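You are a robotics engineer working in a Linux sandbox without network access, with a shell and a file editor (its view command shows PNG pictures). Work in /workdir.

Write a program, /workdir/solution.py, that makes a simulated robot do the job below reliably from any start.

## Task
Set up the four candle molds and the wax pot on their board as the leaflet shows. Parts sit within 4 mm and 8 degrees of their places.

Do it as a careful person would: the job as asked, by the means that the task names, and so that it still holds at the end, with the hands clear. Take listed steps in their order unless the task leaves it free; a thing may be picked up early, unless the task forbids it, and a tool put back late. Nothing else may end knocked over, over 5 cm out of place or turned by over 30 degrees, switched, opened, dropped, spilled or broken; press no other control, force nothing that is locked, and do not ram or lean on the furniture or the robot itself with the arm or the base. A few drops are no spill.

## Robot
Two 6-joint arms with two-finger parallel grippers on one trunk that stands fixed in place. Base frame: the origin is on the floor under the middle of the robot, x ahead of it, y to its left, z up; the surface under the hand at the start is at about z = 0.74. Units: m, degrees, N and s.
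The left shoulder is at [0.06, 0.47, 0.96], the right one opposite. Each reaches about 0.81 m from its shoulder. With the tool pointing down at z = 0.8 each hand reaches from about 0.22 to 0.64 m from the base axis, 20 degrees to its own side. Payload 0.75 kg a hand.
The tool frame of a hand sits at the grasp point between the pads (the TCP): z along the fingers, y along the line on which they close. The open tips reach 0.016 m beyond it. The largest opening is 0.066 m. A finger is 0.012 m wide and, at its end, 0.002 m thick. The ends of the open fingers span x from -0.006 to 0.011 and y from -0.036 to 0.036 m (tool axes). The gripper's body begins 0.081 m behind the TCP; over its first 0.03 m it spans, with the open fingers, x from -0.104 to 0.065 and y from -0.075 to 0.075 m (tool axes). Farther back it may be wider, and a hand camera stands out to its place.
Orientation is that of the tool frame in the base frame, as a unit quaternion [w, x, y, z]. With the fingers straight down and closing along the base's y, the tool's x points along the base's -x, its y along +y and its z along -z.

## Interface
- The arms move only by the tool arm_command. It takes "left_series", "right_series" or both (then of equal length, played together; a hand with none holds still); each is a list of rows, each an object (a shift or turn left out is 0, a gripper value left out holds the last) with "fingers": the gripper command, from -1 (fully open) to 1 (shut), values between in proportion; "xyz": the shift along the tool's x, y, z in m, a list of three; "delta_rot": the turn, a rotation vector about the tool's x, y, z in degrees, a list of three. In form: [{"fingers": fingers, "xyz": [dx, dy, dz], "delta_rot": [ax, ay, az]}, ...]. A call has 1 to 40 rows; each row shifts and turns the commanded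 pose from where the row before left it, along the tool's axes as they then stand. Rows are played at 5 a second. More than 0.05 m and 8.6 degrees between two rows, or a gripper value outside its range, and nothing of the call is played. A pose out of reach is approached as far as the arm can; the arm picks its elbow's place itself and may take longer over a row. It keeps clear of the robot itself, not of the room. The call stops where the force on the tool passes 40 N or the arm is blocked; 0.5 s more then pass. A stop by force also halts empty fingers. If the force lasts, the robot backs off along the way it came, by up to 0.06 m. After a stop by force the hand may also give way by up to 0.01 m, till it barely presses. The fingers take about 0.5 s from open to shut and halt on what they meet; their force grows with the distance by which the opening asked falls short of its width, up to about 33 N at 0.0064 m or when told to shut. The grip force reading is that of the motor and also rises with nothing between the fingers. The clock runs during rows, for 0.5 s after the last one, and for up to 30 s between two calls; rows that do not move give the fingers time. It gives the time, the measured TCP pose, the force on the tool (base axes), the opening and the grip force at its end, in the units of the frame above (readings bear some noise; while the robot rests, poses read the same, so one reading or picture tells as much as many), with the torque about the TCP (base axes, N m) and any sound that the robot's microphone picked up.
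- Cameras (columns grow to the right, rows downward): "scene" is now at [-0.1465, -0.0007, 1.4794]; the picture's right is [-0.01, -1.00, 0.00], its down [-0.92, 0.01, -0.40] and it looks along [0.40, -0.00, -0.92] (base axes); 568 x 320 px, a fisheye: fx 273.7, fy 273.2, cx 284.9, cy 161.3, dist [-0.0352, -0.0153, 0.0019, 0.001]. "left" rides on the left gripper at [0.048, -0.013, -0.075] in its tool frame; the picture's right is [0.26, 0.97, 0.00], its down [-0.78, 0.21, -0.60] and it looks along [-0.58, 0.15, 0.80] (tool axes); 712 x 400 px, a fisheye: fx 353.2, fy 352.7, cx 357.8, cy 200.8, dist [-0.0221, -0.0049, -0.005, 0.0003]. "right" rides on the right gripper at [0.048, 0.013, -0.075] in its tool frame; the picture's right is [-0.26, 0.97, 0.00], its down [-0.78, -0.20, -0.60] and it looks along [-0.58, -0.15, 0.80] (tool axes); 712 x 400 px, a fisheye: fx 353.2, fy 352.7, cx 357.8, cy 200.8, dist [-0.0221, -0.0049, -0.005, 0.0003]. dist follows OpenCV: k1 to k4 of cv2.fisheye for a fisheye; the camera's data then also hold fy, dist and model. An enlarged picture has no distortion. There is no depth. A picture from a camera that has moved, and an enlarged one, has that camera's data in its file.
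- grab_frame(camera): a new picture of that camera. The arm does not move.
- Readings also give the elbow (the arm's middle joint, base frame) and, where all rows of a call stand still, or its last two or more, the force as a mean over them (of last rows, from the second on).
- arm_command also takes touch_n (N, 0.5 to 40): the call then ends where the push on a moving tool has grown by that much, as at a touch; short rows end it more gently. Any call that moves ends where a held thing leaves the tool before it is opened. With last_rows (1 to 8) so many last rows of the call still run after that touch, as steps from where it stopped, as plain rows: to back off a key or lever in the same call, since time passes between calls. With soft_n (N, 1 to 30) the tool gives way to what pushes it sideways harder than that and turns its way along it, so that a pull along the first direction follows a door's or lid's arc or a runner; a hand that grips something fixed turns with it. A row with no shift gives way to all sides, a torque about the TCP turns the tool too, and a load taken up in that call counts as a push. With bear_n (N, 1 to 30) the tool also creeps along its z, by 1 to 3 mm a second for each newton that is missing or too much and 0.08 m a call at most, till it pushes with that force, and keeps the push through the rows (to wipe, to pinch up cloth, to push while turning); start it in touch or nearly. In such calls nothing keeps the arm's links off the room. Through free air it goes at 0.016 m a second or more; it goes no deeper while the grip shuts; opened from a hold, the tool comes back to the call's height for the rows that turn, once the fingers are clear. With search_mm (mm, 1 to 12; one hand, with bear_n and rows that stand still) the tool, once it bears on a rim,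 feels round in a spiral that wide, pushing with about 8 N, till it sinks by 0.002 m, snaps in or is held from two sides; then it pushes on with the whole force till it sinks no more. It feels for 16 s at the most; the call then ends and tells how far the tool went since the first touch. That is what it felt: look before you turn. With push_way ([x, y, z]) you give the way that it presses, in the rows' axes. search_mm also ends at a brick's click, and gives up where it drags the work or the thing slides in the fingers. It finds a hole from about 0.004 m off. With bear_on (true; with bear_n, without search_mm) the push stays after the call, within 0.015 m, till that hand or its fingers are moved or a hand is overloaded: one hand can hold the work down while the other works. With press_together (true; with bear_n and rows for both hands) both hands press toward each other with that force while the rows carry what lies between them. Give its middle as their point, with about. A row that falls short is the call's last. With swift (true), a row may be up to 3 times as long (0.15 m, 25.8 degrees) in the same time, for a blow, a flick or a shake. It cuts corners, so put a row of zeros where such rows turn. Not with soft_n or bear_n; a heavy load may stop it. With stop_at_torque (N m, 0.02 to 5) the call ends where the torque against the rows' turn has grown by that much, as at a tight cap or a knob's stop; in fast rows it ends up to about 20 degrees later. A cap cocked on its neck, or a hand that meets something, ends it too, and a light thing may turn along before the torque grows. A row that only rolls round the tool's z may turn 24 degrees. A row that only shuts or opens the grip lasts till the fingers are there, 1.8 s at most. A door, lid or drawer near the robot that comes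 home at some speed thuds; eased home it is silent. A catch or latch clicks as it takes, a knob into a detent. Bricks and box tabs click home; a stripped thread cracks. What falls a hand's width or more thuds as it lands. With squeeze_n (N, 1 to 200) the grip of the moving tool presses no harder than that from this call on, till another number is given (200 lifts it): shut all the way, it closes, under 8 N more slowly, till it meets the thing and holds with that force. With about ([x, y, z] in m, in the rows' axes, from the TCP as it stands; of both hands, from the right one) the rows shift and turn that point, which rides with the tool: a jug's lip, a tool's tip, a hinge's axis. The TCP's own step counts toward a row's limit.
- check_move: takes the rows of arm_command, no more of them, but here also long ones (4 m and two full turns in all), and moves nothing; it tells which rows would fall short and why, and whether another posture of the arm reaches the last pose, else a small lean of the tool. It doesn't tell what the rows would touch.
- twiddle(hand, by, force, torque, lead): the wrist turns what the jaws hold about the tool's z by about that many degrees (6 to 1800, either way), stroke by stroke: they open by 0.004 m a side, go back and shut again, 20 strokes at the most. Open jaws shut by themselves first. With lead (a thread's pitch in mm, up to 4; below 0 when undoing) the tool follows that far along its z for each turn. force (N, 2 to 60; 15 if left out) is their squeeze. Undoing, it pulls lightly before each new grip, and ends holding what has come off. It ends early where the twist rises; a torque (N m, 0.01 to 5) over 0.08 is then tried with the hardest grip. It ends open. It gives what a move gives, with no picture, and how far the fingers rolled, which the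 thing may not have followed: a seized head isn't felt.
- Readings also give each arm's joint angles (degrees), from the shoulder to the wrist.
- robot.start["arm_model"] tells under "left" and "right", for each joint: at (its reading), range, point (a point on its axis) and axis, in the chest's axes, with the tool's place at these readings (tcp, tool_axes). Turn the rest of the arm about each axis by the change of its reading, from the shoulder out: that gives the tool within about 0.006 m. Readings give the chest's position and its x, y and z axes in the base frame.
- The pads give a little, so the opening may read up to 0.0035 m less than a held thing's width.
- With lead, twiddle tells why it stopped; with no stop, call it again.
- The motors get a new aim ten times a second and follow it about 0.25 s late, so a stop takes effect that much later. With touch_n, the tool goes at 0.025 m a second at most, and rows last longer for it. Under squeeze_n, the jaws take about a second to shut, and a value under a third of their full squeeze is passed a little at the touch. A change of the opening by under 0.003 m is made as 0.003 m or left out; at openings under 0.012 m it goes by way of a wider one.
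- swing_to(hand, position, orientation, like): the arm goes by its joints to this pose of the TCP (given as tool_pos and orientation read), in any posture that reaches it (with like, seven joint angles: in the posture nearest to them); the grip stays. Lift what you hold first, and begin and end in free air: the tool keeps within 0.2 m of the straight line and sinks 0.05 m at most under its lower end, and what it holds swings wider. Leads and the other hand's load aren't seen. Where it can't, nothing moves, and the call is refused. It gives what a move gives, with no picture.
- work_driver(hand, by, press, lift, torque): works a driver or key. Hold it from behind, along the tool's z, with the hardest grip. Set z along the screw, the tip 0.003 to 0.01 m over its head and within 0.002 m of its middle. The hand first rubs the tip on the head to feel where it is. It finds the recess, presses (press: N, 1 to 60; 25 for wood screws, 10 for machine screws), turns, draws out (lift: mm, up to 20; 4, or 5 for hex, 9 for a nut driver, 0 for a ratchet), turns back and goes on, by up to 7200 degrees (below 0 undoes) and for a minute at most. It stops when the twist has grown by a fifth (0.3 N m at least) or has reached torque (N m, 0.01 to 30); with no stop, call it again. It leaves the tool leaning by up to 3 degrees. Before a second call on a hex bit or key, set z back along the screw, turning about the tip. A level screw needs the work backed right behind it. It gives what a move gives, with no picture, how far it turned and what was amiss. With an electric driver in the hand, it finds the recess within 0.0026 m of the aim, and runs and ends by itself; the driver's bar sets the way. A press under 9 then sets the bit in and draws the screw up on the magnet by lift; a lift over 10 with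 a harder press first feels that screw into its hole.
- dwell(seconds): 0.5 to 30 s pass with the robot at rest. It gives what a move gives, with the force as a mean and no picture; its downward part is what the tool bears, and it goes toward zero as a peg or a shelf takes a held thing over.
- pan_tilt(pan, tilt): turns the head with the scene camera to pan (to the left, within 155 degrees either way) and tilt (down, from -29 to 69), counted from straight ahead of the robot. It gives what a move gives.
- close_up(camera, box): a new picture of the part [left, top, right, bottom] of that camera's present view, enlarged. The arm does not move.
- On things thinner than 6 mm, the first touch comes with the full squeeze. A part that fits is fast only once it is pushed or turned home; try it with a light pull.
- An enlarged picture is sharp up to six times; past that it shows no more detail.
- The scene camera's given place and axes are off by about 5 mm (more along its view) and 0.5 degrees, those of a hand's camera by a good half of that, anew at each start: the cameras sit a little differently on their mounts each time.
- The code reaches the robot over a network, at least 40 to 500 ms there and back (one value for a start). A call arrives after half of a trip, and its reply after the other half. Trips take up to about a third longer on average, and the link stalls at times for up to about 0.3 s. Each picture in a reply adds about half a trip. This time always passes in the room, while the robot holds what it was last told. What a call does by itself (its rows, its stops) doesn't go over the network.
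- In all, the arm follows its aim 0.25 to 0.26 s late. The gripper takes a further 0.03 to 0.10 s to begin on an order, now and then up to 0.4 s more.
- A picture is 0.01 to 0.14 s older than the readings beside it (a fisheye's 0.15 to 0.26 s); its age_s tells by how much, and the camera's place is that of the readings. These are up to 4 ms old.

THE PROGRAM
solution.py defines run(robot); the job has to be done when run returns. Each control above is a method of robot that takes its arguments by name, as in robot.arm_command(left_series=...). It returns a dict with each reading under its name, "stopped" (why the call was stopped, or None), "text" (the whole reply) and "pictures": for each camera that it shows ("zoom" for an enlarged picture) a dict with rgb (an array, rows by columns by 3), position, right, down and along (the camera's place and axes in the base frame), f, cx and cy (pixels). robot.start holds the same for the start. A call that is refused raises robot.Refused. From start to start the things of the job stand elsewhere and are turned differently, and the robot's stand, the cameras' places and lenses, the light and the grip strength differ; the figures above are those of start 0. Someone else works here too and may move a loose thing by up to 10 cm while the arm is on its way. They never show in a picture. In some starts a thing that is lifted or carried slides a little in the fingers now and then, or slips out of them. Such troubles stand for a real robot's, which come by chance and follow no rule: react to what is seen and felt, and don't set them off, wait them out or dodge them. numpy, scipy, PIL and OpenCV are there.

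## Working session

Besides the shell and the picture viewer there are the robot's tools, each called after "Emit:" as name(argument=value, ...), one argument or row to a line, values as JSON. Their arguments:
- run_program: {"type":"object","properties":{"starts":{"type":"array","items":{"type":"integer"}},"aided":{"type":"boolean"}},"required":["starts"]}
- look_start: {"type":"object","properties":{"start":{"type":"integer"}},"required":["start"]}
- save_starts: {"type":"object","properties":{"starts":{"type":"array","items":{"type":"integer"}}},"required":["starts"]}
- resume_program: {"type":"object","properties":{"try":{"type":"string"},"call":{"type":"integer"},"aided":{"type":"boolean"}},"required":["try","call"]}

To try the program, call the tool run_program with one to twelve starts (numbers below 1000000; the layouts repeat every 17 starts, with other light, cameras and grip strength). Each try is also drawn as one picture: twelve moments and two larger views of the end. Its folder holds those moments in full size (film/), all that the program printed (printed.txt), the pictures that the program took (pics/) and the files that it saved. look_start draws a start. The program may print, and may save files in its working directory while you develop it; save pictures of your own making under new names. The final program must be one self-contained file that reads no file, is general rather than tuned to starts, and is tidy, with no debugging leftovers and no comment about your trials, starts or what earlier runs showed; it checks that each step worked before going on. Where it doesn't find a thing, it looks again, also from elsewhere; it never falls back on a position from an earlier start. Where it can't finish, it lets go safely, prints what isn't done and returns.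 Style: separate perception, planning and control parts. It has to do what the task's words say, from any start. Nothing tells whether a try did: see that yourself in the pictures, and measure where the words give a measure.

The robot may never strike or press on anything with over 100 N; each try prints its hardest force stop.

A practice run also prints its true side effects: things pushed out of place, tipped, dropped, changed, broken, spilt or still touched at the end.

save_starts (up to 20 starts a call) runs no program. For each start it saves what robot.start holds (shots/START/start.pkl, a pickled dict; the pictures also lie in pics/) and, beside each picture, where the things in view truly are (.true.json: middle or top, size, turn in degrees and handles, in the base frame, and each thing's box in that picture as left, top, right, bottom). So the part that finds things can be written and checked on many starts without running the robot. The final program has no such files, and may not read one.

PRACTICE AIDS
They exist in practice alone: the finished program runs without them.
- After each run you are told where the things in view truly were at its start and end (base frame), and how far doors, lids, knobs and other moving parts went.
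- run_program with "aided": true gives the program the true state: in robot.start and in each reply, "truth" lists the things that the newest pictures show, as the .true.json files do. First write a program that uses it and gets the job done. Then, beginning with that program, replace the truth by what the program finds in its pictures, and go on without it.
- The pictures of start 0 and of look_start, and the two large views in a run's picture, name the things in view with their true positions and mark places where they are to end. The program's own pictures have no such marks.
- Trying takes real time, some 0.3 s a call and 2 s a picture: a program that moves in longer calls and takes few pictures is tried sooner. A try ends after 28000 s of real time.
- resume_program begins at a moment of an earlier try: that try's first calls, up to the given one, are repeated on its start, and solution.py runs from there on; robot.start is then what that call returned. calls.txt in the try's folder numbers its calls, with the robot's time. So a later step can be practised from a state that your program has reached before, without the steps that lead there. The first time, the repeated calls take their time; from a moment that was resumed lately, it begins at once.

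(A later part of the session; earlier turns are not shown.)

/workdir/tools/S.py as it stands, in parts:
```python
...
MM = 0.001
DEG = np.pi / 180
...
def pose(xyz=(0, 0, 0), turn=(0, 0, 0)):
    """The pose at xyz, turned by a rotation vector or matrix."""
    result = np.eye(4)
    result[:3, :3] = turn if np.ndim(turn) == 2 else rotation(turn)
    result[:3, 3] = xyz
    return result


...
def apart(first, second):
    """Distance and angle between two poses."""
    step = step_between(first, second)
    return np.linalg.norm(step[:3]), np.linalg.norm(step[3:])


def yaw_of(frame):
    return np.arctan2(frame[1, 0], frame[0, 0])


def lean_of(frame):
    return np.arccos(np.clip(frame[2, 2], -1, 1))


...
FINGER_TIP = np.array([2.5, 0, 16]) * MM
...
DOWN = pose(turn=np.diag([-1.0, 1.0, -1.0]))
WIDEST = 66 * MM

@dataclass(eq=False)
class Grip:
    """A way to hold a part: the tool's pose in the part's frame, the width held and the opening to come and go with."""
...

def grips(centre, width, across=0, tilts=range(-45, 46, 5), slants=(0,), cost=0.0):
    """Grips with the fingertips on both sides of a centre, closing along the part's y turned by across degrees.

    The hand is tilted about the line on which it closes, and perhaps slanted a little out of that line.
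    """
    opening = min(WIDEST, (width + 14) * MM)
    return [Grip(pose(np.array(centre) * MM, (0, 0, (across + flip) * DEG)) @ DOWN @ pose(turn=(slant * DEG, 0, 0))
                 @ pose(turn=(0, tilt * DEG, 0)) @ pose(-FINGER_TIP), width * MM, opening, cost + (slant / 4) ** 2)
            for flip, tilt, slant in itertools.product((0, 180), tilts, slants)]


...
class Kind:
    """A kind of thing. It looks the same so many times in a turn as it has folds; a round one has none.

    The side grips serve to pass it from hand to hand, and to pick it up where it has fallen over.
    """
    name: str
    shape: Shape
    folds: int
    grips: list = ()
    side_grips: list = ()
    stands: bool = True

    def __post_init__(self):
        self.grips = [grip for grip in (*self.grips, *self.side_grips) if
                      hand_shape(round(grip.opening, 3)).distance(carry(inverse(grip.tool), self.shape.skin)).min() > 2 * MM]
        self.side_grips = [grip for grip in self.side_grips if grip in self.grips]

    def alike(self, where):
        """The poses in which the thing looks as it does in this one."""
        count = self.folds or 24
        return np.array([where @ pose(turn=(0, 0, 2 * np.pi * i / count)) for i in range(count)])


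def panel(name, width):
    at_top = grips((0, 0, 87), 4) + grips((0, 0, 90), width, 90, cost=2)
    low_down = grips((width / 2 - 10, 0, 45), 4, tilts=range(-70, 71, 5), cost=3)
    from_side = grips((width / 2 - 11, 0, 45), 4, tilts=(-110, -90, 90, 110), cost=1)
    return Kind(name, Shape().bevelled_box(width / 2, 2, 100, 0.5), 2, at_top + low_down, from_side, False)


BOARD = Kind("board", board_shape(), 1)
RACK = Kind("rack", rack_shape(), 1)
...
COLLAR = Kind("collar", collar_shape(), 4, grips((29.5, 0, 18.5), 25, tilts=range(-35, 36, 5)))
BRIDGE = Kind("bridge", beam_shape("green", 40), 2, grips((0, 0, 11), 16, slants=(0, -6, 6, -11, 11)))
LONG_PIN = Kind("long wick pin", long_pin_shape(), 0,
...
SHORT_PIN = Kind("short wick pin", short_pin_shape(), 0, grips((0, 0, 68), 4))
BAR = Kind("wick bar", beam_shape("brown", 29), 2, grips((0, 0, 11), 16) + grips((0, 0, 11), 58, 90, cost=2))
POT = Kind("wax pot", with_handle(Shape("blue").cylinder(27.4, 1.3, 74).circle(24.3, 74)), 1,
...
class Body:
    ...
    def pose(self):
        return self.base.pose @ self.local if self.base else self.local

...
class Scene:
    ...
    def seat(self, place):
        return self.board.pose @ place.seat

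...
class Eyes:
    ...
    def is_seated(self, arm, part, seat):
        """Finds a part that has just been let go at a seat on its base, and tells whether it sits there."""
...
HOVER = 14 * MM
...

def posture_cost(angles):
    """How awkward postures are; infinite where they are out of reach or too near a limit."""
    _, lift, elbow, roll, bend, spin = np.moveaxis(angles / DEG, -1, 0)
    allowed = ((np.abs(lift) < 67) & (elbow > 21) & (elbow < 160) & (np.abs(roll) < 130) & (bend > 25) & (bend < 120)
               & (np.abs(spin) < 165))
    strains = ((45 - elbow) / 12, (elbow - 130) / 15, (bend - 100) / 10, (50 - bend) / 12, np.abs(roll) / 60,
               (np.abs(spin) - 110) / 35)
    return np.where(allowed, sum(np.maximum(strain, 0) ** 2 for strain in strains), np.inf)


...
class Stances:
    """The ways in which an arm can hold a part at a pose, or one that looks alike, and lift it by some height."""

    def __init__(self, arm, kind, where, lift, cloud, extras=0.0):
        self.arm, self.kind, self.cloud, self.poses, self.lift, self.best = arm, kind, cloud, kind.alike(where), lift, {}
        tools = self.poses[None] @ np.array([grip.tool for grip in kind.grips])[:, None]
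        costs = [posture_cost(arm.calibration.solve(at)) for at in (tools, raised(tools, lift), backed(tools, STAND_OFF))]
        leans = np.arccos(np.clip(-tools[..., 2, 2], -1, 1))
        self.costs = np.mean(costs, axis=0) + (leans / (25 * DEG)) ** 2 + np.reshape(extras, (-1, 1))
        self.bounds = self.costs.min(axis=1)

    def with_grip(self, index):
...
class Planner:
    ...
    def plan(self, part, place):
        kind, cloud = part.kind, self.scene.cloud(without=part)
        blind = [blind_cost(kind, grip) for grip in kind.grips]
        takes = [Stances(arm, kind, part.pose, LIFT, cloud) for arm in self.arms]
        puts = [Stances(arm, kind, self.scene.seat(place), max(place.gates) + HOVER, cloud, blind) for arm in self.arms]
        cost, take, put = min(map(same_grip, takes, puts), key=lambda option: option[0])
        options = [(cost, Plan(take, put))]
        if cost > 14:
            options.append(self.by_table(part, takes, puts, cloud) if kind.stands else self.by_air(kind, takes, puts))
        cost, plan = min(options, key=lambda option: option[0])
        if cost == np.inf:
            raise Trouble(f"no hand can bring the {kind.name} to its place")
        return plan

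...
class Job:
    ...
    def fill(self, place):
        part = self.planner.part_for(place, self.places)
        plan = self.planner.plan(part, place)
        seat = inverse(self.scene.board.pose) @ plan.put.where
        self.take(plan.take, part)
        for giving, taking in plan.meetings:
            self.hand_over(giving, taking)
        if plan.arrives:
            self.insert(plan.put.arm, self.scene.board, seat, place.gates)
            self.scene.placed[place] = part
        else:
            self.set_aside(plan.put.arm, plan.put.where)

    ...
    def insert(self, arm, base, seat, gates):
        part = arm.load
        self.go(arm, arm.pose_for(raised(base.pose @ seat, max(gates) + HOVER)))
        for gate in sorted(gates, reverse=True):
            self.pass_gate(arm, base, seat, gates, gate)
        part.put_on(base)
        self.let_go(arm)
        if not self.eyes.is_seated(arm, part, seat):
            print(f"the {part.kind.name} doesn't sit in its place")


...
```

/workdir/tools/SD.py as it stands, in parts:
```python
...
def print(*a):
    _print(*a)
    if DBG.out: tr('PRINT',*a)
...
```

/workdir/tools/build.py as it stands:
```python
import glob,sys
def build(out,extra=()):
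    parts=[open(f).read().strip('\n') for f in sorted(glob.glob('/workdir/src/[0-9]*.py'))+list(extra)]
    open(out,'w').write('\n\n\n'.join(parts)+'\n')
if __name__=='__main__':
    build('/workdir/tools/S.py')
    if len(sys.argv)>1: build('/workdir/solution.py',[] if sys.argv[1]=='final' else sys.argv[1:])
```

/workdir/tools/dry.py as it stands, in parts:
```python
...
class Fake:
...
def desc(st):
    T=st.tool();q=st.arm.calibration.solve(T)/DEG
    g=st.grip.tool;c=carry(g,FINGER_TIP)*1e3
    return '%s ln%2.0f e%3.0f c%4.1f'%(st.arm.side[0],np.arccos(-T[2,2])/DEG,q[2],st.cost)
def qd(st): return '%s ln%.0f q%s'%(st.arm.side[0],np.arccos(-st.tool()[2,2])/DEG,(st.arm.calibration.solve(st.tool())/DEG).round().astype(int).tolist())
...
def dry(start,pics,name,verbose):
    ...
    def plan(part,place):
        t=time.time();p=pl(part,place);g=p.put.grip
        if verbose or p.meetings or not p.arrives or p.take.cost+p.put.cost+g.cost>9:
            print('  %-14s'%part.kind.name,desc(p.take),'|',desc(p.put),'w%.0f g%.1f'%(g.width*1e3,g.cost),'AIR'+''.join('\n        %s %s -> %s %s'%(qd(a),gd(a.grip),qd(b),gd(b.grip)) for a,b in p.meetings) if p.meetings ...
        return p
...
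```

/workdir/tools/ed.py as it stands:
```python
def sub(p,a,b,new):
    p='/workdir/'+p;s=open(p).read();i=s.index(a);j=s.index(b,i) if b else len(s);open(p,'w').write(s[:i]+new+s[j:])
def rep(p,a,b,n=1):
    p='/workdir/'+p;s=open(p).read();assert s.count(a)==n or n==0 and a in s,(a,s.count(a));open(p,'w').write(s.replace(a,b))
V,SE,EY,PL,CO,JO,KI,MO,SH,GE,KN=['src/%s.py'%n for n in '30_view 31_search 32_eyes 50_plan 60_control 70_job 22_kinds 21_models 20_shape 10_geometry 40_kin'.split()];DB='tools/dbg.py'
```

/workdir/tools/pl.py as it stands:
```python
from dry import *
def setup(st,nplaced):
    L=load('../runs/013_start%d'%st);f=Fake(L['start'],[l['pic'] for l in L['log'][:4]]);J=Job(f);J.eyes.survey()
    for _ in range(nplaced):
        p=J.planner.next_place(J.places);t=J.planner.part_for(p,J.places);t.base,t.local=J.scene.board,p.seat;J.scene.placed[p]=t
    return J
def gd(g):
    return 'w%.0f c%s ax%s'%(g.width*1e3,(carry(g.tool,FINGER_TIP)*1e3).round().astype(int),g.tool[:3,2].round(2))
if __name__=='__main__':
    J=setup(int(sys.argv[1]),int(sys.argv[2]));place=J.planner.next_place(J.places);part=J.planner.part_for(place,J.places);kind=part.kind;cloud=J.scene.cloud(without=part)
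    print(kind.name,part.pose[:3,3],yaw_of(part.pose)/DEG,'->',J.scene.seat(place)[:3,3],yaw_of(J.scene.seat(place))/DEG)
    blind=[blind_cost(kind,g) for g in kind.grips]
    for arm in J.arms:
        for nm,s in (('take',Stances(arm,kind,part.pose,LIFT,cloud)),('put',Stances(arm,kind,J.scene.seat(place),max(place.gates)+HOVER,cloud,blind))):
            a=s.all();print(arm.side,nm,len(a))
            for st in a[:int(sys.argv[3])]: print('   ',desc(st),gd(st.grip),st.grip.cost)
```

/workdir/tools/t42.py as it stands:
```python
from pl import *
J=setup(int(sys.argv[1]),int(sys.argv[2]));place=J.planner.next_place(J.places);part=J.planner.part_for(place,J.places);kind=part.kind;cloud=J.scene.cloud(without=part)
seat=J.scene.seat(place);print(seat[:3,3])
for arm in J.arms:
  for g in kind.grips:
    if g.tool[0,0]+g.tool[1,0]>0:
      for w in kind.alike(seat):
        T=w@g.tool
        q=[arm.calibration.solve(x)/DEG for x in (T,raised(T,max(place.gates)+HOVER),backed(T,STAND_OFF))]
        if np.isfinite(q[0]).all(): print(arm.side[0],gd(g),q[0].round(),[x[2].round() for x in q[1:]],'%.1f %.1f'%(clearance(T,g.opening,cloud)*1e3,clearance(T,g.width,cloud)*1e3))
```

```bash
cd /workdir/tools; export OMP_NUM_THREADS=1 OPENBLAS_NUM_THREADS=1; cat > e1.py <<'E'
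from ed import *
rep(KI,'''BOARD = Kind(''','''def beam_grips(*offsets):
    """Grips across a beam, at its middle or, for more reach, to one side."""
    return [grip for x in offsets for grip in grips((x, 0, 11), 16, slants=(0, -4, 4), cost=(x / 8) ** 2)]


BOARD = Kind(''')
rep(KI,'grips((0, 0, 11), 16, slants=(0, -6, 6, -11, 11)))','beam_grips(0, -13, 13))')
rep(KI,'2, grips((0, 0, 11), 16) + grips((0, 0, 11), 58','2, beam_grips(0, -16, 16) + grips((0, 0, 11), 58')
E
python3 e1.py; python3 build.py; python3 t42.py 21 14; for s in 24 28; do python3 t42.py $s 6; done
```

```text
[ 0.595 -0.035  0.794]
l w16 c[-16   0  11] ax[ 0.71 -0.   -0.71] [  53.   74.   21.  -37.   55. -123.] [np.float64(14.0), np.float64(42.0)] 3.1 3.0
l w16 c[-16   0  11] ax[ 0.71 -0.05 -0.71] [  52.   69.   31.  -37.   48. -118.] [np.float64(29.0), np.float64(48.0)] 2.2 2.7
l w16 c[16  0 11] ax[-0.71  0.05 -0.71] [ 52.  70.  29. -36.  49.  60.] [np.float64(26.0), np.float64(46.0)] 2.1 2.5
r w16 c[ 0  0 11] ax[-0.71  0.   -0.71] [ 50.  70.  28. -43.  62.  73.] [np.float64(25.0), np.float64(41.0)] 2.9 2.8
r w16 c[ 0  0 11] ax[-0.71 -0.05 -0.71] [ 49.  66.  37. -44.  56.  79.] [np.float64(36.0), np.float64(48.0)] 2.4 2.3
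r w16 c[ 0  0 11] ax[-0.64 -0.05 -0.76] [ 48.  68.  31. -36.  60.  71.] [np.float64(27.0), np.float64(43.0)] 2.4 2.9
r w16 c[ 0  0 11] ax[-0.57 -0.06 -0.82] [ 47.  73.  18. -29.  67.  63.] [np.float64(nan), np.float64(35.0)] 2.4 3.1
r w16 c[ 0  0 11] ax[ 0.57  0.06 -0.82] [  47.   71.   23.  -29.   65. -115.] [np.float64(nan), np.float64(37.0)] 2.6 3.4
r w16 c[ 0  0 11] ax[ 0.64 -0.   -0.77] [  49.   74.   19.  -36.   68. -114.] [np.float64(nan), np.float64(35.0)] 3.2 3.4
r w16 c[ 0  0 11] ax[ 0.64  0.05 -0.76] [  48.   67.   33.  -37.   59. -107.] [np.float64(30.0), np.float64(44.0)] 2.6 2.9
r w16 c[ 0  0 11] ax[ 0.71 -0.   -0.71] [  50.   70.   30.  -44.   61. -106.] [np.float64(28.0), np.float64(42.0)] 3.1 2.9
r w16 c[ 0  0 11] ax[ 0.71  0.05 -0.71] [  50.   66.   39.  -45.   55. -100.] [np.float64(37.0), np.float64(49.0)] 2.4 2.4
r w16 c[-16   0  11] ax[-0.71 -0.05 -0.71] [ 48.  70.  29. -42.  58.  74.] [np.float64(26.0), np.float64(43.0)] 2.0 2.9
r w16 c[-16   0  11] ax[-0.64 -0.05 -0.76] [ 47.  77.  13. -33.  66.  64.] [np.float64(nan), np.float64(36.0)] 2.3 2.9
r w16 c[-16   0  11] ax[ 0.5   0.06 -0.86] [  47.   70.   24.  -24.   68. -117.] [np.float64(nan), np.float64(36.0)] 3.4 3.4
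r w16 c[-16   0  11] ax[ 0.57 -0.   -0.82] [  49.   73.   20.  -31.   70. -116.] [np.float64(nan), np.float64(33.0)] 3.5 3.5
r w16 c[-16   0  11] ax[ 0.57  0.06 -0.82] [  48.   66.   34.  -31.   61. -111.] [np.float64(30.0), np.float64(44.0)] 2.8 2.8
r w16 c[-16   0  11] ax[ 0.64 -0.   -0.77] [  50.   68.   32.  -38.   63. -108.] [np.float64(28.0), np.float64(42.0)] 3.4 3.3
r w16 c[-16   0  11] ax[ 0.64  0.05 -0.76] [  50.   64.   40.  -39.   57. -104.] [np.float64(38.0), np.float64(49.0)] 2.7 2.7
r w16 c[-16   0  11] ax[ 0.71 -0.   -0.71] [  51.   66.   38.  -46.   59. -101.] [np.float64(36.0), np.float64(47.0)] 3.1 3.0
r w16 c[-16   0  11] ax[ 0.71 -0.05 -0.71] [  52.   70.   29.  -45.   66. -107.] [np.float64(27.0), np.float64(40.0)] 2.2 2.7
r w16 c[-16   0  11] ax[ 0.71  0.05 -0.71] [ 51.  63.  45. -47.  54. -96.] [np.float64(43.0), np.float64(53.0)] 2.2 2.7
r w16 c[16  0 11] ax[-0.71  0.   -0.71] [ 51.  66.  37. -45.  60.  78.] [np.float64(35.0), np.float64(46.0)] 2.8 2.8
r w16 c[16  0 11] ax[-0.71 -0.05 -0.71] [ 51.  63.  44. -46.  54.  83.] [np.float64(42.0), np.float64(53.0)] 2.1 2.5
r w16 c[16  0 11] ax[-0.71  0.05 -0.71] [ 52.  71.  27. -44.  67.  72.] [np.float64(23.0), np.float64(38.0)] 2.1 2.5
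r w16 c[16  0 11] ax[-0.64  0.   -0.77] [ 50.  69.  29. -38.  64.  70.] [np.float64(25.0), np.float64(40.0)] 3.2 3.1
r w16 c[16  0 11] ax[-0.64 -0.05 -0.76] [ 49.  64.  39. -38.  57.  75.] [np.float64(36.0), np.float64(48.0)] 2.7 2.5
r w16 c[16  0 11] ax[-0.57 -0.06 -0.82] [ 48.  66.  32. -31.  62.  68.] [np.float64(27.0), np.float64(42.0)] 2.8 2.8
r w16 c[16  0 11] ax[-0.5  -0.06 -0.86] [ 47.  72.  18. -24.  70.  61.] [np.float64(nan), np.float64(33.0)] 3.4 3.4
r w16 c[16  0 11] ax[ 0.64  0.05 -0.76] [  47.   73.   21.  -34.   63. -113.] [np.float64(nan), np.float64(38.0)] 2.3 3.1
r w16 c[16  0 11] ax[ 0.71 -0.   -0.71] [  49.   78.   13.  -41.   67. -113.] [np.float64(nan), np.float64(36.0)] 3.1 3.2
r w16 c[16  0 11] ax[ 0.71  0.05 -0.71] [  48.   69.   31.  -43.   57. -104.] [np.float64(29.0), np.float64(44.0)] 2.2 2.9
r w58 c[ 0  0 11] ax[-0.   -0.71 -0.71] [ 29.  64.  40.  44.  53. -72.] [np.float64(39.0), np.float64(51.0)] -8.3 -8.3
r w58 c[ 0  0 11] ax[-0.   -0.64 -0.77] [ 30.  67.  33.  36.  58. -64.] [np.float64(29.0), np.float64(44.0)] -9.4 -9.4
r w58 c[ 0  0 11] ax[-0.   -0.57 -0.82] [ 31.  74.  17.  28.  68. -56.] [np.float64(nan), np.float64(35.0)] -5.8 -5.8
r w58 c[ 0  0 11] ax[ 0.    0.57 -0.82] [ 31.  71.  24.  29.  65. 122.] [np.float64(nan), np.float64(38.0)] -28.8 -28.8
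r w58 c[ 0  0 11] ax[ 0.    0.64 -0.77] [ 30.  66.  35.  37.  57. 114.] [np.float64(32.0), np.float64(46.0)] -30.1 -30.1
r w58 c[ 0  0 11] ax[ 0.    0.71 -0.71] [ 29.  64.  42.  45.  52. 106.] [np.float64(41.0), np.float64(52.0)] -30.1 -30.1
[0.556 0.068 0.848]
l w16 c[ 0  0 11] ax[-0.71  0.   -0.71] [ 27.  50.  59.  48.  57. -83.] [np.float64(57.0), np.float64(63.0)] 2.5 6.6
l w16 c[ 0  0 11] ax[-0.71 -0.05 -0.71] [ 28.  48.  63.  49.  52. -87.] [np.float64(61.0), np.float64(68.0)] 1.9 5.9
l w16 c[ 0  0 11] ax[-0.71  0.05 -0.71] [ 27.  52.  54.  47.  62. -79.] [np.float64(52.0), np.float64(58.0)] 1.9 5.9
l w16 c[ 0  0 11] ax[-0.64  0.   -0.77] [ 28.  51.  55.  40.  59. -77.] [np.float64(53.0), np.float64(58.0)] 2.8 8.5
l w16 c[ 0  0 11] ax[-0.64 -0.05 -0.76] [ 29.  48.  60.  41.  54. -80.] [np.float64(58.0), np.float64(64.0)] 2.1 7.8
l w16 c[ 0  0 11] ax[-0.64  0.05 -0.76] [ 28.  53.  49.  40.  65. -73.] [np.float64(47.0), np.float64(52.0)] 2.1 7.8
l w16 c[ 0  0 11] ax[-0.57  0.   -0.82] [ 30.  52.  50.  33.  63. -70.] [np.float64(47.0), np.float64(53.0)] 3.1 9.5
l w16 c[ 0  0 11] ax[-0.57 -0.06 -0.82] [ 30.  49.  55.  33.  57. -73.] [np.float64(53.0), np.float64(59.0)] 2.3 8.8
l w16 c[ 0  0 11] ax[-0.57  0.06 -0.82] [ 29.  55.  43.  34.  69. -67.] [np.float64(40.0), np.float64(46.0)] 2.3 8.8
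l w16 c[ 0  0 11] ax[-0.5   0.   -0.87] [ 31.  54.  44.  27.  67. -65.] [np.float64(40.0), np.float64(46.0)] 3.4 9.8
l w16 c[ 0  0 11] ax[-0.5  -0.06 -0.86] [ 32.  51.  50.  26.  61. -67.] [np.float64(48.0), np.float64(54.0)] 2.6 9.1
l w16 c[ 0  0 11] ax[-0.5   0.06 -0.86] [ 30.  58.  35.  28.  74. -62.] [np.float64(31.0), np.float64(37.0)] 2.6 9.1
l w16 c[ 0  0 11] ax[-0.42  0.   -0.91] [ 32.  57.  36.  21.  73. -60.] [np.float64(31.0), np.float64(37.0)] 3.8 10.2
l w16 c[ 0  0 11] ax[-0.42 -0.06 -0.9 ] [ 33.  53.  44.  20.  66. -62.] [np.float64(41.0), np.float64(47.0)] 2.9 9.4
l w16 c[ 0  0 11] ax[-0.42  0.06 -0.9 ] [ 32.  65.  22.  23.  83. -57.] [np.float64(nan), np.float64(22.0)] 2.9 9.4
l w16 c[ 0  0 11] ax[-0.34  0.   -0.94] [ 34.  64.  22.  16.  83. -55.] [np.float64(nan), np.float64(22.0)] 4.2 10.6
l w16 c[ 0  0 11] ax[-0.34 -0.07 -0.94] [ 35.  57.  36.  14.  73. -57.] [np.float64(31.0), np.float64(38.0)] 3.7 9.7
l w16 c[ 0  0 11] ax[-0.26 -0.07 -0.96] [ 36.  63.  22.  10.  82. -53.] [np.float64(nan), np.float64(23.0)] 4.0 10.1
l w16 c[ 0  0 11] ax[ 0.26  0.07 -0.96] [ 36.  61.  27.  10.  80. 126.] [np.float64(16.0), np.float64(27.0)] 3.6 10.1
l w16 c[ 0  0 11] ax[ 0.34 -0.   -0.94] [ 33.  61.  27.  17.  80. 124.] [np.float64(16.0), np.float64(27.0)] 4.1 10.6
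l w16 c[ 0  0 11] ax[ 0.34  0.07 -0.94] [ 34.  55.  39.  15.  71. 122.] [np.float64(34.0), np.float64(40.0)] 3.3 9.7
l w16 c[ 0  0 11] ax[ 0.42 -0.   -0.91] [ 32.  56.  38.  22.  72. 119.] [np.float64(34.0), np.float64(40.0)] 3.7 10.2
l w16 c[ 0  0 11] ax[ 0.42 -0.06 -0.9 ] [ 31.  62.  27.  23.  81. 122.] [np.float64(17.0), np.float64(27.0)] 2.9 9.4
l w16 c[ 0  0 11] ax[ 0.42  0.06 -0.9 ] [ 33.  52.  46.  20.  65. 118.] [np.float64(43.0), np.float64(49.0)] 2.9 9.4
l w16 c[ 0  0 11] ax[ 0.5  -0.   -0.87] [ 31.  53.  45.  27.  67. 114.] [np.float64(42.0), np.float64(48.0)] 3.4 9.4
l w16 c[ 0  0 11] ax[ 0.5  -0.06 -0.86] [ 30.  58.  38.  29.  73. 117.] [np.float64(34.0), np.float64(39.0)] 2.6 8.8
l w16 c[ 0  0 11] ax[ 0.5   0.06 -0.86] [ 31.  50.  52.  26.  60. 112.] [np.float64(49.0), np.float64(55.0)] 2.6 8.8
l w16 c[ 0  0 11] ax[ 0.57 -0.   -0.82] [ 29.  52.  51.  34.  62. 109.] [np.float64(49.0), np.float64(54.0)] 3.1 7.6
l w16 c[ 0  0 11] ax[ 0.57 -0.06 -0.82] [ 29.  55.  45.  34.  68. 112.] [np.float64(42.0), np.float64(47.0)] 2.3 6.9
l w16 c[ 0  0 11] ax[ 0.57  0.06 -0.82] [ 30.  49.  57.  33.  57. 106.] [np.float64(54.0), np.float64(60.0)] 2.3 6.9
l w16 c[ 0  0 11] ax[ 0.64 -0.   -0.77] [ 28.  50.  56.  41.  59. 102.] [np.float64(54.0), np.float64(60.0)] 2.8 5.7
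l w16 c[ 0  0 11] ax[ 0.64 -0.05 -0.76] [ 27.  53.  51.  41.  64. 106.] [np.float64(48.0), np.float64(54.0)] 2.1 5.0
l w16 c[ 0  0 11] ax[ 0.64  0.05 -0.76] [29. 48. 60. 41. 54. 99.] [np.float64(59.0), np.float64(65.0)] 2.1 5.0
l w16 c[ 0  0 11] ax[ 0.71 -0.   -0.71] [27. 50. 60. 48. 57. 96.] [np.float64(58.0), np.float64(64.0)] 2.5 3.7
l w16 c[ 0  0 11] ax[ 0.71 -0.05 -0.71] [ 26.  52.  55.  48.  61. 100.] [np.float64(54.0), np.float64(59.0)] 1.9 2.9
l w16 c[ 0  0 11] ax[ 0.71  0.05 -0.71] [27. 48. 64. 49. 52. 92.] [np.float64(62.0), np.float64(68.0)] 1.9 2.9
l w16 c[-13   0  11] ax[-0.71  0.   -0.71] [ 28.  51.  56.  47.  57. -81.] [np.float64(54.0), np.float64(60.0)] 4.7 6.2
l w16 c[-13   0  11] ax[-0.71 -0.05 -0.71] [ 29.  49.  60.  48.  52. -85.] [np.float64(59.0), np.float64(65.0)] 3.3 5.5
l w16 c[-13   0  11] ax[-0.71  0.05 -0.71] [ 28.  54.  51.  47.  62. -77.] [np.float64(49.0), np.float64(55.0)] 3.4 5.2
l w16 c[-13   0  11] ax[-0.64  0.   -0.77] [ 29.  52.  51.  40.  60. -74.] [np.float64(49.0), np.float64(56.0)] 4.8 7.0
l w16 c[-13   0  11] ax[-0.64 -0.05 -0.76] [ 30.  50.  56.  40.  55. -78.] [np.float64(54.0), np.float64(61.0)] 4.1 6.0
l w16 c[-13   0  11] ax[-0.64  0.05 -0.76] [ 29.  55.  45.  40.  65. -71.] [np.float64(43.0), np.float64(49.0)] 4.1 6.3
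l w16 c[-13   0  11] ax[-0.57  0.   -0.82] [ 31.  54.  46.  33.  64. -68.] [np.float64(43.0), np.float64(50.0)] 4.9 7.1
l w16 c[-13   0  11] ax[-0.57 -0.06 -0.82] [ 31.  51.  52.  32.  58. -71.] [np.float64(49.0), np.float64(56.0)] 4.1 6.6
l w16 c[-13   0  11] ax[-0.57  0.06 -0.82] [ 30.  58.  38.  33.  70. -65.] [np.float64(35.0), np.float64(42.0)] 4.1 6.7
l w16 c[-13   0  11] ax[-0.5   0.   -0.87] [ 32.  57.  39.  26.  69. -62.] [np.float64(35.0), np.float64(42.0)] 5.0 6.6
l w16 c[-13   0  11] ax[-0.5  -0.06 -0.86] [ 33.  53.  46.  25.  62. -65.] [np.float64(43.0), np.float64(50.0)] 4.2 6.6
l w16 c[-13   0  11] ax[-0.5   0.06 -0.86] [ 31.  62.  28.  28.  77. -59.] [np.float64(20.0), np.float64(31.0)] 4.2 6.6
l w16 c[-13   0  11] ax[-0.42  0.   -0.91] [ 33.  61.  28.  21.  77. -57.] [np.float64(19.0), np.float64(31.0)] 5.1 6.7
l w16 c[-13   0  11] ax[-0.42 -0.06 -0.9 ] [ 34.  56.  39.  19.  68. -60.] [np.float64(35.0), np.float64(42.0)] 4.3 6.7
l w16 c[-13   0  11] ax[-0.34 -0.07 -0.94] [ 36.  61.  28.  14.  76. -55.] [np.float64(19.0), np.float64(31.0)] 4.4 6.9
l w16 c[-13   0  11] ax[ 0.17  0.07 -0.98] [ 36.  63.  21.   5.  86. 127.] [np.float64(nan), np.float64(12.0)] 3.8 3.8
l w16 c[-13   0  11] ax[ 0.26 -0.   -0.97] [ 34.  64.  20.  12.  87. 126.] [np.float64(nan), np.float64(nan)] 3.5 3.5
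l w16 c[-13   0  11] ax[ 0.26  0.07 -0.96] [ 35.  56.  36.  10.  76. 124.] [np.float64(30.0), np.float64(35.0)] 3.2 3.0
l w16 c[-13   0  11] ax[ 0.34 -0.   -0.94] [ 32.  57.  35.  17.  77. 122.] [np.float64(30.0), np.float64(35.0)] 3.1 2.7
l w16 c[-13   0  11] ax[ 0.34 -0.07 -0.94] [ 32.  65.  19.  19.  88. 124.] [np.float64(nan), np.float64(nan)] 3.3 2.2
l w16 c[-13   0  11] ax[ 0.34  0.07 -0.94] [ 33.  53.  44.  15.  69. 120.] [np.float64(40.0), np.float64(45.0)] 3.3 2.2
l w16 c[-13   0  11] ax[ 0.42 -0.   -0.91] [ 31.  54.  43.  22.  70. 117.] [np.float64(40.0), np.float64(44.0)] 3.1 1.9
l w16 c[-13   0  11] ax[ 0.42 -0.06 -0.9 ] [ 30.  58.  34.  24.  78. 120.] [np.float64(29.0), np.float64(34.0)] 2.9 1.3
l w16 c[-13   0  11] ax[ 0.42  0.06 -0.9 ] [ 32.  50.  50.  21.  64. 116.] [np.float64(47.0), np.float64(52.0)] 2.9 1.3
l w16 c[-13   0  11] ax[ 0.5  -0.   -0.87] [ 30.  51.  50.  28.  65. 112.] [np.float64(47.0), np.float64(52.0)] 3.2 1.0
l w16 c[-13   0  11] ax[ 0.5  -0.06 -0.86] [ 29.  55.  43.  29.  72. 115.] [np.float64(39.0), np.float64(44.0)] 3.0 0.4
l w16 c[-13   0  11] ax[ 0.5   0.06 -0.86] [ 30.  48.  55.  27.  59. 110.] [np.float64(53.0), np.float64(58.0)] 3.0 0.4
l w16 c[-13   0  11] ax[ 0.57 -0.   -0.82] [ 28.  50.  55.  35.  61. 107.] [np.float64(52.0), np.float64(57.0)] 3.3 0.1
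l w16 c[-13   0  11] ax[ 0.57 -0.06 -0.82] [ 28.  53.  49.  35.  67. 110.] [np.float64(46.0), np.float64(51.0)] 3.0 -0.6
l w16 c[-13   0  11] ax[ 0.57  0.06 -0.82] [ 29.  47.  60.  34.  56. 104.] [np.float64(58.0), np.float64(63.0)] 3.0 -0.6
l w16 c[-13   0  11] ax[ 0.64 -0.   -0.77] [ 27.  49.  59.  42.  59. 100.] [np.float64(57.0), np.float64(62.0)] 3.1 -0.8
l w16 c[-13   0  11] ax[ 0.64 -0.05 -0.76] [ 26.  51.  54.  41.  64. 104.] [np.float64(52.0), np.float64(57.0)] 3.0 -1.6
l w16 c[-13   0  11] ax[ 0.64  0.05 -0.76] [27. 46. 63. 42. 53. 97.] [np.float64(62.0), np.float64(67.0)] 3.0 -1.6
l w16 c[-13   0  11] ax[ 0.71 -0.   -0.71] [26. 48. 62. 49. 57. 94.] [np.float64(61.0), np.float64(66.0)] 3.1 -1.8
l w16 c[-13   0  11] ax[ 0.71 -0.05 -0.71] [25. 51. 58. 48. 61. 98.] [np.float64(57.0), np.float64(61.0)] 3.1 -2.2
l w16 c[-13   0  11] ax[ 0.71  0.05 -0.71] [26. 46. 66. 50. 52. 89.] [np.float64(65.0), np.float64(71.0)] 3.1 -2.3
l w16 c[13  0 11] ax[-0.71  0.   -0.71] [ 26.  48.  61.  49.  57. -85.] [np.float64(60.0), np.float64(65.0)] 3.1 -0.5
l w16 c[13  0 11] ax[-0.71 -0.05 -0.71] [ 26.  46.  66.  49.  52. -90.] [np.float64(64.0), np.float64(70.0)] 3.1 -1.2
l w16 c[13  0 11] ax[-0.71  0.05 -0.71] [ 25.  51.  57.  48.  61. -81.] [np.float64(55.0), np.float64(60.0)] 3.1 -1.2
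l w16 c[13  0 11] ax[-0.64  0.   -0.77] [ 27.  49.  58.  41.  59. -79.] [np.float64(56.0), np.float64(61.0)] 3.3 0.5
l w16 c[13  0 11] ax[-0.64 -0.05 -0.76] [ 28.  47.  62.  41.  54. -82.] [np.float64(61.0), np.float64(66.0)] 3.0 -0.2
l w16 c[13  0 11] ax[-0.64  0.05 -0.76] [ 27.  52.  53.  41.  64. -75.] [np.float64(51.0), np.float64(55.0)] 3.0 -0.2
l w16 c[13  0 11] ax[-0.57  0.   -0.82] [ 29.  50.  53.  34.  62. -72.] [np.float64(51.0), np.float64(56.0)] 3.3 1.4
l w16 c[13  0 11] ax[-0.57 -0.06 -0.82] [ 29.  47.  59.  34.  56. -75.] [np.float64(57.0), np.float64(62.0)] 3.1 0.7
l w16 c[13  0 11] ax[-0.57  0.06 -0.82] [ 28.  53.  47.  35.  68. -69.] [np.float64(45.0), np.float64(49.0)] 3.1 0.7
l w16 c[13  0 11] ax[-0.5   0.   -0.87] [ 30.  52.  48.  28.  66. -67.] [np.float64(45.0), np.float64(50.0)] 3.2 2.2
l w16 c[13  0 11] ax[-0.5  -0.06 -0.86] [ 31.  49.  54.  27.  60. -69.] [np.float64(52.0), np.float64(57.0)] 3.0 1.6
l w16 c[13  0 11] ax[-0.5   0.06 -0.86] [ 29.  56.  41.  29.  73. -64.] [np.float64(37.0), np.float64(42.0)] 3.0 1.6
l w16 c[13  0 11] ax[-0.42  0.   -0.91] [ 31.  54.  41.  22.  71. -62.] [np.float64(37.0), np.float64(43.0)] 3.1 3.0
l w16 c[13  0 11] ax[-0.42 -0.06 -0.9 ] [ 32.  51.  49.  21.  64. -64.] [np.float64(46.0), np.float64(51.0)] 3.4 2.5
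l w16 c[13  0 11] ax[-0.42  0.06 -0.9 ] [ 31.  60.  31.  23.  79. -59.] [np.float64(25.0), np.float64(31.0)] 3.4 2.5
l w16 c[13  0 11] ax[-0.34  0.   -0.94] [ 33.  59.  32.  17.  78. -58.] [np.float64(26.0), np.float64(32.0)] 3.7 3.7
l w16 c[13  0 11] ax[-0.34 -0.07 -0.94] [ 34.  54.  42.  15.  70. -59.] [np.float64(38.0), np.float64(43.0)] 3.3 3.3
l w16 c[13  0 11] ax[-0.26 -0.07 -0.96] [ 35.  58.  33.  10.  78. -55.] [np.float64(26.0), np.float64(33.0)] 4.0 4.0
l w16 c[13  0 11] ax[ 0.34  0.07 -0.94] [ 35.  59.  32.  14.  75. 124.] [np.float64(25.0), np.float64(34.0)] 4.4 6.3
l w16 c[13  0 11] ax[ 0.42 -0.   -0.91] [ 33.  60.  31.  21.  75. 122.] [np.float64(25.0), np.float64(34.0)] 5.1 6.2
l w16 c[13  0 11] ax[ 0.42  0.06 -0.9 ] [ 34.  55.  41.  20.  67. 120.] [np.float64(37.0), np.float64(44.0)] 4.3 6.2
l w16 c[13  0 11] ax[ 0.5  -0.   -0.87] [ 32.  56.  41.  27.  68. 117.] [np.float64(37.0), np.float64(44.0)] 5.0 6.4
l w16 c[13  0 11] ax[ 0.5  -0.06 -0.86] [ 31.  61.  31.  28.  76. 120.] [np.float64(26.0), np.float64(34.0)] 4.2 6.1
l w16 c[13  0 11] ax[ 0.5   0.06 -0.86] [ 32.  52.  48.  26.  62. 114.] [np.float64(45.0), np.float64(52.0)] 4.2 6.1
l w16 c[13  0 11] ax[ 0.57 -0.   -0.82] [ 30.  54.  47.  33.  63. 111.] [np.float64(45.0), np.float64(51.0)] 4.9 6.7
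l w16 c[13  0 11] ax[ 0.57 -0.06 -0.82] [ 30.  57.  40.  34.  69. 114.] [np.float64(37.0), np.float64(43.0)] 4.1 6.2
l w16 c[13  0 11] ax[ 0.57  0.06 -0.82] [ 31.  51.  53.  33.  57. 108.] [np.float64(51.0), np.float64(57.0)] 4.1 6.3
l w16 c[13  0 11] ax[ 0.64 -0.   -0.77] [ 29.  52.  52.  40.  59. 105.] [np.float64(50.0), np.float64(57.0)] 4.2 6.2
l w16 c[13  0 11] ax[ 0.64 -0.05 -0.76] [ 29.  55.  47.  40.  65. 108.] [np.float64(45.0), np.float64(51.0)] 2.6 5.3
l w16 c[13  0 11] ax[ 0.64  0.05 -0.76] [ 30.  50.  57.  40.  54. 101.] [np.float64(56.0), np.float64(62.0)] 2.7 5.3
l w16 c[13  0 11] ax[ 0.71 -0.   -0.71] [28. 51. 57. 47. 57. 98.] [np.float64(55.0), np.float64(61.0)] 2.4 5.4
l w16 c[13  0 11] ax[ 0.71 -0.05 -0.71] [ 27.  54.  52.  47.  61. 102.] [np.float64(50.0), np.float64(56.0)] 0.9 4.7
l w16 c[13  0 11] ax[ 0.71  0.05 -0.71] [28. 49. 61. 48. 52. 94.] [np.float64(59.0), np.float64(66.0)] 0.9 4.7
[ 0.604 -0.127  0.848]
```

```bash
cd /workdir/tools; export OMP_NUM_THREADS=1 OPENBLAS_NUM_THREADS=1; python3 t42.py 28 6 | sed 's/np.float64//g' | head -30; python3 - <<'E'
from pl import *
J=setup(28,6);c=J.arms[1].chain;print(c.shoulder,c.upper_arm,c.forearm,c.hand, J.scene.board.pose[:3,3], yaw_of(J.scene.board.pose)/DEG)
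E
```

```text
[ 0.604 -0.127  0.848]
[ 0.06 -0.47  0.96] [0.06 0.3 ] 0.2999886569504068 0.1998231633576719 [0.56  0.016 0.74 ] 106.90886275852009
```

```bash
cd /workdir/tools; export OMP_NUM_THREADS=1 OPENBLAS_NUM_THREADS=1; cat > e1.py <<'E'
from ed import *
sub(KI,'def grips(','@dataclass(eq=False)\nclass Kind','''def grips(centre, width, across=0, tilts=range(-45, 46, 5), cost=0.0):
    """Grips with the fingertips on both sides of a centre, closing along the part's y turned by across degrees.

    The hand is tilted about the line on which it closes.
    """
    return [Grip(pose(np.array(centre) * MM, (0, 0, (across + flip) * DEG)) @ DOWN @ pose(turn=(0, tilt * DEG, 0))
                 @ pose(-FINGER_TIP), width * MM, min(WIDEST, (width + 14) * MM), cost)
            for flip, tilt in itertools.product((0, 180), tilts)]


''')
rep(KI,'''    The side grips serve to pass it from hand to hand, and to pick it up where it has fallen over.
''','''    The side grips serve to pass it from hand to hand, and to pick it up where it has fallen over.
    For more reach it may be put in canted about its x by one of the cants (degrees); let go, it settles level.
''')
rep(KI,'''    stands: bool = True
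''','''    stands: bool = True
    cants: tuple = (0,)
''')
rep(KI,'''for i in range(count)])

''','''for i in range(count)])

    def nearest_alike(self, where, other):
        return min(self.alike(where), key=lambda alike: apart(alike, other)[1])

''')
rep(KI,'grips((x, 0, 11), 16, slants=(0, -4, 4), cost','grips((x, 0, 11), 16, cost')
rep(KI,'beam_grips(0, -13, 13))','beam_grips(0, -13, 13), cants=(0, -4, 4, -8, 8, -12, 12))')
rep(KI,'''58, 90, cost=2))''','''58, 90, cost=2),
           cants=(0, -4, 4))''')
rep(PL,'''def posture_cost(''','''def canted(seat, angle):
    """The pose, a little above its seat, in which a part is let go that is canted by so many degrees."""
    return seat @ pose((0, 0, (6 + 0.4 * abs(angle)) * MM), (angle * DEG, 0, 0)) @ pose((0, 0, -6 * MM))


def posture_cost(''')
rep(PL,'''extras=0.0):
        self.arm, self.kind, self.cloud, self.poses, self.lift, self.best = arm, kind, cloud, kind.alike(where), lift, {}
''','''extras=0.0, cants=(0,)):
        self.arm, self.kind, self.cloud, self.best = arm, kind, cloud, {}
        self.poses = np.array([canted(alike, cant) for alike in kind.alike(where) for cant in cants])
''')
rep(PL,'''np.reshape(extras, (-1, 1))
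''','''np.reshape(extras, (-1, 1))
        self.costs += np.resize(np.divide(cants, 3) ** 2, len(self.poses))
''')
rep(PL,'''        puts = [Stances(arm, kind, self.scene.seat(place), max(place.gates) + HOVER, cloud, blind) for arm in self.arms]
''','''        puts = [Stances(arm, kind, self.scene.seat(place), max(place.gates) + HOVER, cloud, blind, kind.cants)
                for arm in self.arms]
''')
rep(JO,'''            self.scene.placed[place] = part
''','''            if not self.eyes.is_seated(plan.put.arm, part, part.kind.nearest_alike(place.seat, seat)):
                print(f"the {part.kind.name} doesn't sit in its place")
            self.scene.placed[place] = part
''')
rep(JO,'''        if not self.eyes.is_seated(arm, part, seat):
            print(f"the {part.kind.name} doesn't sit in its place")
''','')
rep('tools/dry.py',"return '%s ln%2.0f e%3.0f c%4.1f'%(st.arm.side[0],np.arccos(-T[2,2])/DEG,q[2],st.cost)","return '%s ln%2.0f l%2.0f e%3.0f c%4.1f'%(st.arm.side[0],np.arccos(-T[2,2])/DEG,q[1],q[2],st.cost)+' cant%.0f'%(lean_of(st.where)/DEG)*int(lean_of(st.where)>0.02)")
E
python3 e1.py; python3 build.py; (python3 dry.py 0 21 24 > /tmp/d1.txt 2>&1 &  python3 dry.py 0 28 20 > /tmp/d2.txt 2>&1; wait); cat /tmp/d1.txt /tmp/d2.txt
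```

```text
21
  wide panel     l ln55 l34 e118 c10.7 | r ln15 l54 e 44 c 1.0 w4 g0.0 AIR
        l ln34 q[35, 29, 76, 34, 83, 79] w4 z45 t55 -> r ln36 q[64, 29, 70, -8, 46, 19] w4 z87 t15 4.8s
  wide panel     l ln10 l32 e 86 c 0.2 | r ln 0 l50 e 51 c 0.0 w4 g0.0 AIR
        l ln62 q[27, 34, 83, 60, 87, 53] w4 z87 t10 -> r ln39 q[69, 29, 77, -27, 43, 34] w4 z45 t110
        r ln97 q[37, 53, 73, 93, 98, 31] w4 z45 t110 -> l ln47 q[74, 12, 104, -54, 40, 49] w4 z45 t110
        l ln72 q[26, 38, 84, 68, 91, 43] w4 z45 t110 -> r ln40 q[71, 31, 71, -33, 50, 35] w4 z87 t0 2.0s
  narrow panel   l ln10 l49 e 55 c 0.2 | r ln15 l50 e 53 c 1.1 w4 g0.0 AIR
        l ln46 q[71, 40, 62, -41, 50, 35] w4 z87 t10 -> r ln60 q[23, 33, 87, 60, 82, 37] w4 z45 t110
        r ln35 q[59, 38, 60, 12, 48, -17] w4 z45 t110 -> l ln105 q[22, 46, 103, 100, 101, 34] w4 z45 t110
        l ln49 q[37, 43, 57, 50, 76, -58] w4 z45 t110 -> r ln55 q[32, 30, 84, 62, 63, 109] w4 z87 t15 6.2s
  narrow panel   l ln60 l39 e112 c10.3 | r ln10 l44 e 63 c 0.2 w4 g0.0 AIR
        l ln39 q[34, 30, 77, 39, 84, 76] w4 z45 t60 -> r ln31 q[63, 33, 61, -5, 55, 17] w4 z87 t10 2.9s
  collar         l ln 0 l41 e 83 c 0.0 | l ln 0 l60 e 47 c 0.0 w25 g0.0 TABLE 0.4s
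  bridge         l ln10 l36 e 96 c 0.2 | l ln10 l63 e 42 c 0.3 w16 g0.0 TABLE 2.3s
  long wick pin  l ln50 l41 e 91 c 4.1 | r ln25 l41 e 64 c 1.5 w14 g0.0 AIR
        l ln46 q[49, 50, 43, 44, 70, 131] w4 z70 t50 -> r ln36 q[34, 18, 88, 38, 70, 123] w14 z106 t25 17.5s
  votive mold    r ln 0 l34 e 94 c 0.0 | r ln 0 l44 e 75 c 0.0 w45 g0.0 TABLE 0.4s
  votive mold    r ln35 l52 e 66 c 2.1 | r ln35 l64 e 41 c 9.1 w45 g0.0  1.1s
  wick bar       r ln40 l37 e109 c 3.0 | r ln40 l67 e 33 c 9.6 cant4 w16 g0.0  0.4s
  wick bar       r ln 0 l40 e 88 c 0.0 | r ln 0 l55 e 57 c 0.0 w16 g0.0 TABLE 2.7s
  wick bar       l ln35 l63 e 49 c 2.3 | l ln35 l66 e 33 c 8.1 w16 g0.0  0.2s
  wax pot        r ln 5 l10 e131 c 0.2 | r ln 5 l44 e 70 c 0.0 w55 g0.0 TABLE 0.9s
  calls 480 time 1487 cpu 84
24
  narrow panel   l ln35 l23 e110 c 5.9 | l ln35 l55 e 48 c15.7 w4 g0.0  4.8s
  bridge         l ln20 l46 e 78 c 3.1 | l ln20 l56 e 36 c 7.2 cant4 w16 g0.0  0.7s
  short wick pin l ln35 l53 e 59 c 2.4 | l ln35 l65 e 32 c 6.7 w4 g0.0  0.2s
  calls 304 time 878 cpu 34
28
  wide panel     l ln20 l32 e 88 c 0.6 | r ln25 l56 e 43 c 3.4 w59 g2.0 AIR
        l ln36 q[60, 37, 63, 5, 44, 5] w4 z87 t20 -> r ln55 q[24, 34, 80, 51, 89, 71] w4 z45 t110
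        r ln35 q[59, 38, 60, 12, 48, -17] w4 z45 t110 -> l ln105 q[20, 47, 103, 99, 102, 33] w4 z45 t110
        l ln73 q[25, 34, 90, 72, 86, -90] w4 z45 t110 -> r ln36 q[57, 28, 74, 14, 44, -89] w59 z90 t25 7.2s
  wide panel     l ln35 l54 e 59 c 2.5 | r ln35 l64 e 32 c 5.5 w4 g0.0 AIR
        l ln33 q[48, 33, 69, 34, 74, 128] w4 z45 t35 -> r ln45 q[43, 18, 92, 49, 55, 123] w4 z87 t35 1.1s
  narrow panel   l ln40 l56 e 59 c 3.6 | r ln30 l49 e 59 c 9.2 w4 g0.0 AIR
        l ln37 q[34, 23, 86, 39, 72, 74] w4 z45 t40 -> r ln33 q[65, 35, 57, -11, 56, 13] w4 z87 t30 6.1s
  narrow panel   l ln55 l27 e138 c 9.9 | r ln20 l52 e 50 c 2.8 w4 g0.0 AIR
        l ln52 q[36, 48, 51, 53, 82, 80] w4 z45 t55 -> r ln23 q[54, 28, 65, -4, 64, 0] w4 z87 t20 1.0s
  collar         l ln 0 l41 e 83 c 0.0 | l ln 0 l40 e 86 c 0.0 w25 g0.0 TABLE 0.3s
  bridge         l ln10 l20 e130 c 1.2 | l ln10 l42 e 85 c 0.2 w16 g0.0 TABLE 5.0s
  bridge         r ln15 l62 e 46 c 0.4 | r ln19 l58 e 31 c22.6 cant12 w16 g0.0  4.5s
  long wick pin  l ln50 l39 e 94 c 4.1 | r ln30 l46 e 56 c 3.2 w14 g0.0 AIR
        l ln46 q[49, 50, 43, 44, 70, 131] w4 z70 t50 -> r ln41 q[32, 16, 92, 44, 66, 118] w14 z106 t30 14.2s
  votive mold    r ln45 l54 e 69 c 3.6 | r ln45 l58 e 57 c 6.3 w45 g0.0  0.5s
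  wick bar       r ln20 l36 e 99 c 3.7 | r ln20 l62 e 35 c 5.2 w16 g4.0  0.1s
  wick bar       r ln 0 l52 e 63 c 0.0 | r ln 0 l55 e 57 c 0.0 w16 g0.0 TABLE 5.0s
  wick bar       r ln35 l37 e104 c 4.8 | r ln35 l66 e 33 c 7.8 w16 g0.0  0.5s
  wax pot        r ln 0 l25 e105 c 0.0 | r ln 0 l39 e 79 c 0.0 w55 g0.0 TABLE 1.1s
  calls 453 time 1401 cpu 87
20
  calls 299 time 835 cpu 28
```

```bash
cd /workdir/tools; export OMP_NUM_THREADS=1 OPENBLAS_NUM_THREADS=1; cat > e1.py <<'E'
from ed import *
rep(KI,'''    low_down = grips((width / 2 - 10, 0, 45), 4, tilts=range(-70, 71, 5), cost=3)
''','''    low_down = [grip for z in (45, 68) for grip in grips((width / 2 - 10, 0, z), 4, tilts=range(-80, 81, 5), cost=3)]
''')
E
python3 e1.py; python3 build.py; (python3 dry.py 0 21  > /tmp/d1.txt 2>&1 &  python3 dry.py 0 28  > /tmp/d2.txt 2>&1; wait); cat /tmp/d1.txt /tmp/d2.txt | grep -A3 panel | grep -v "collar\|bridge"; python3 pl.py 21 1 4;
```

```text
  wide panel     l ln55 l34 e118 c10.7 | r ln15 l54 e 44 c 1.0 w4 g0.0 AIR
        l ln34 q[35, 29, 76, 34, 83, 79] w4 z45 t55 -> r ln36 q[64, 29, 70, -8, 46, 19] w4 z87 t15 6.5s
  wide panel     l ln10 l32 e 86 c 0.2 | r ln 0 l50 e 51 c 0.0 w4 g0.0 AIR
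        l ln62 q[27, 34, 83, 60, 87, 53] w4 z87 t10 -> r ln39 q[69, 29, 77, -27, 43, 34] w4 z45 t110
        r ln97 q[37, 53, 73, 93, 98, 31] w4 z45 t110 -> l ln47 q[74, 12, 104, -54, 40, 49] w4 z45 t110
        l ln72 q[26, 38, 84, 68, 91, 43] w4 z45 t110 -> r ln40 q[71, 31, 71, -33, 50, 35] w4 z87 t0 3.7s
  narrow panel   l ln10 l49 e 55 c 0.2 | r ln15 l50 e 53 c 1.1 w4 g0.0 AIR
        l ln46 q[71, 40, 62, -41, 50, 35] w4 z87 t10 -> r ln60 q[23, 33, 87, 60, 82, 37] w4 z45 t110
        r ln35 q[59, 38, 60, 12, 48, -17] w4 z45 t110 -> l ln105 q[22, 46, 103, 100, 101, 34] w4 z45 t110
        l ln49 q[37, 43, 57, 50, 76, -58] w4 z45 t110 -> r ln55 q[32, 30, 84, 62, 63, 109] w4 z87 t15 5.9s
  narrow panel   l ln60 l39 e112 c10.3 | r ln10 l44 e 63 c 0.2 w4 g0.0 AIR
        l ln39 q[34, 30, 77, 39, 84, 76] w4 z45 t60 -> r ln31 q[63, 33, 61, -5, 55, 17] w4 z87 t10 3.4s
--
  wide panel     l ln20 l32 e 88 c 0.6 | r ln25 l56 e 43 c 3.4 w59 g2.0 AIR
        l ln36 q[60, 37, 63, 5, 44, 5] w4 z87 t20 -> r ln55 q[24, 34, 80, 51, 89, 71] w4 z45 t110
        r ln35 q[59, 38, 60, 12, 48, -17] w4 z45 t110 -> l ln105 q[20, 47, 103, 99, 102, 33] w4 z45 t110
        l ln73 q[25, 34, 90, 72, 86, -90] w4 z45 t110 -> r ln36 q[57, 28, 74, 14, 44, -89] w59 z90 t25 6.0s
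  wide panel     l ln35 l54 e 59 c 2.5 | r ln35 l64 e 32 c 5.5 w4 g0.0 AIR
        l ln33 q[48, 33, 69, 34, 74, 128] w4 z45 t35 -> r ln45 q[43, 18, 92, 49, 55, 123] w4 z87 t35 0.7s
  narrow panel   l ln40 l56 e 59 c 3.6 | r ln30 l49 e 59 c 9.2 w4 g0.0 AIR
        l ln37 q[34, 23, 86, 39, 72, 74] w4 z45 t40 -> r ln33 q[65, 35, 57, -11, 56, 13] w4 z87 t30 6.9s
  narrow panel   l ln55 l27 e138 c 9.9 | r ln20 l52 e 50 c 2.8 w4 g0.0 AIR
        l ln52 q[36, 48, 51, 53, 82, 80] w4 z45 t55 -> r ln23 q[54, 28, 65, -4, 64, 0] w4 z87 t20 1.6s
wide panel [0.566 0.302 0.744] 3.957334934943175 -> [ 0.598 -0.194  0.748] 81.06571542148238
left take 130
    l ln 0 l43 e 64 c 0.0 w4 c[ 0  0 87] ax[ 0.  0. -1.] 0.0
    l ln 0 l43 e 64 c 0.0 w4 c[ 0  0 87] ax[ 0.  0. -1.] 0.0
    l ln 5 l48 e 56 c 0.0 w4 c[ 0  0 87] ax[-0.09  0.   -1.  ] 0.0
    l ln 5 l48 e 56 c 0.0 w4 c[ 0  0 87] ax[ 0.09 -0.   -1.  ] 0.0
left put 0
right take 0
right put 166
    r ln15 l53 e 46 c 0.5 w4 c[ 0  0 87] ax[-0.26  0.   -0.97] 0.0
    r ln15 l53 e 46 c 0.5 w4 c[ 0  0 87] ax[ 0.26 -0.   -0.97] 0.0
    r ln20 l51 e 52 c 0.8 w4 c[ 0  0 87] ax[-0.34  0.   -0.94] 0.0
    r ln20 l51 e 52 c 0.8 w4 c[ 0  0 87] ax[ 0.34 -0.   -0.94] 0.0
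```

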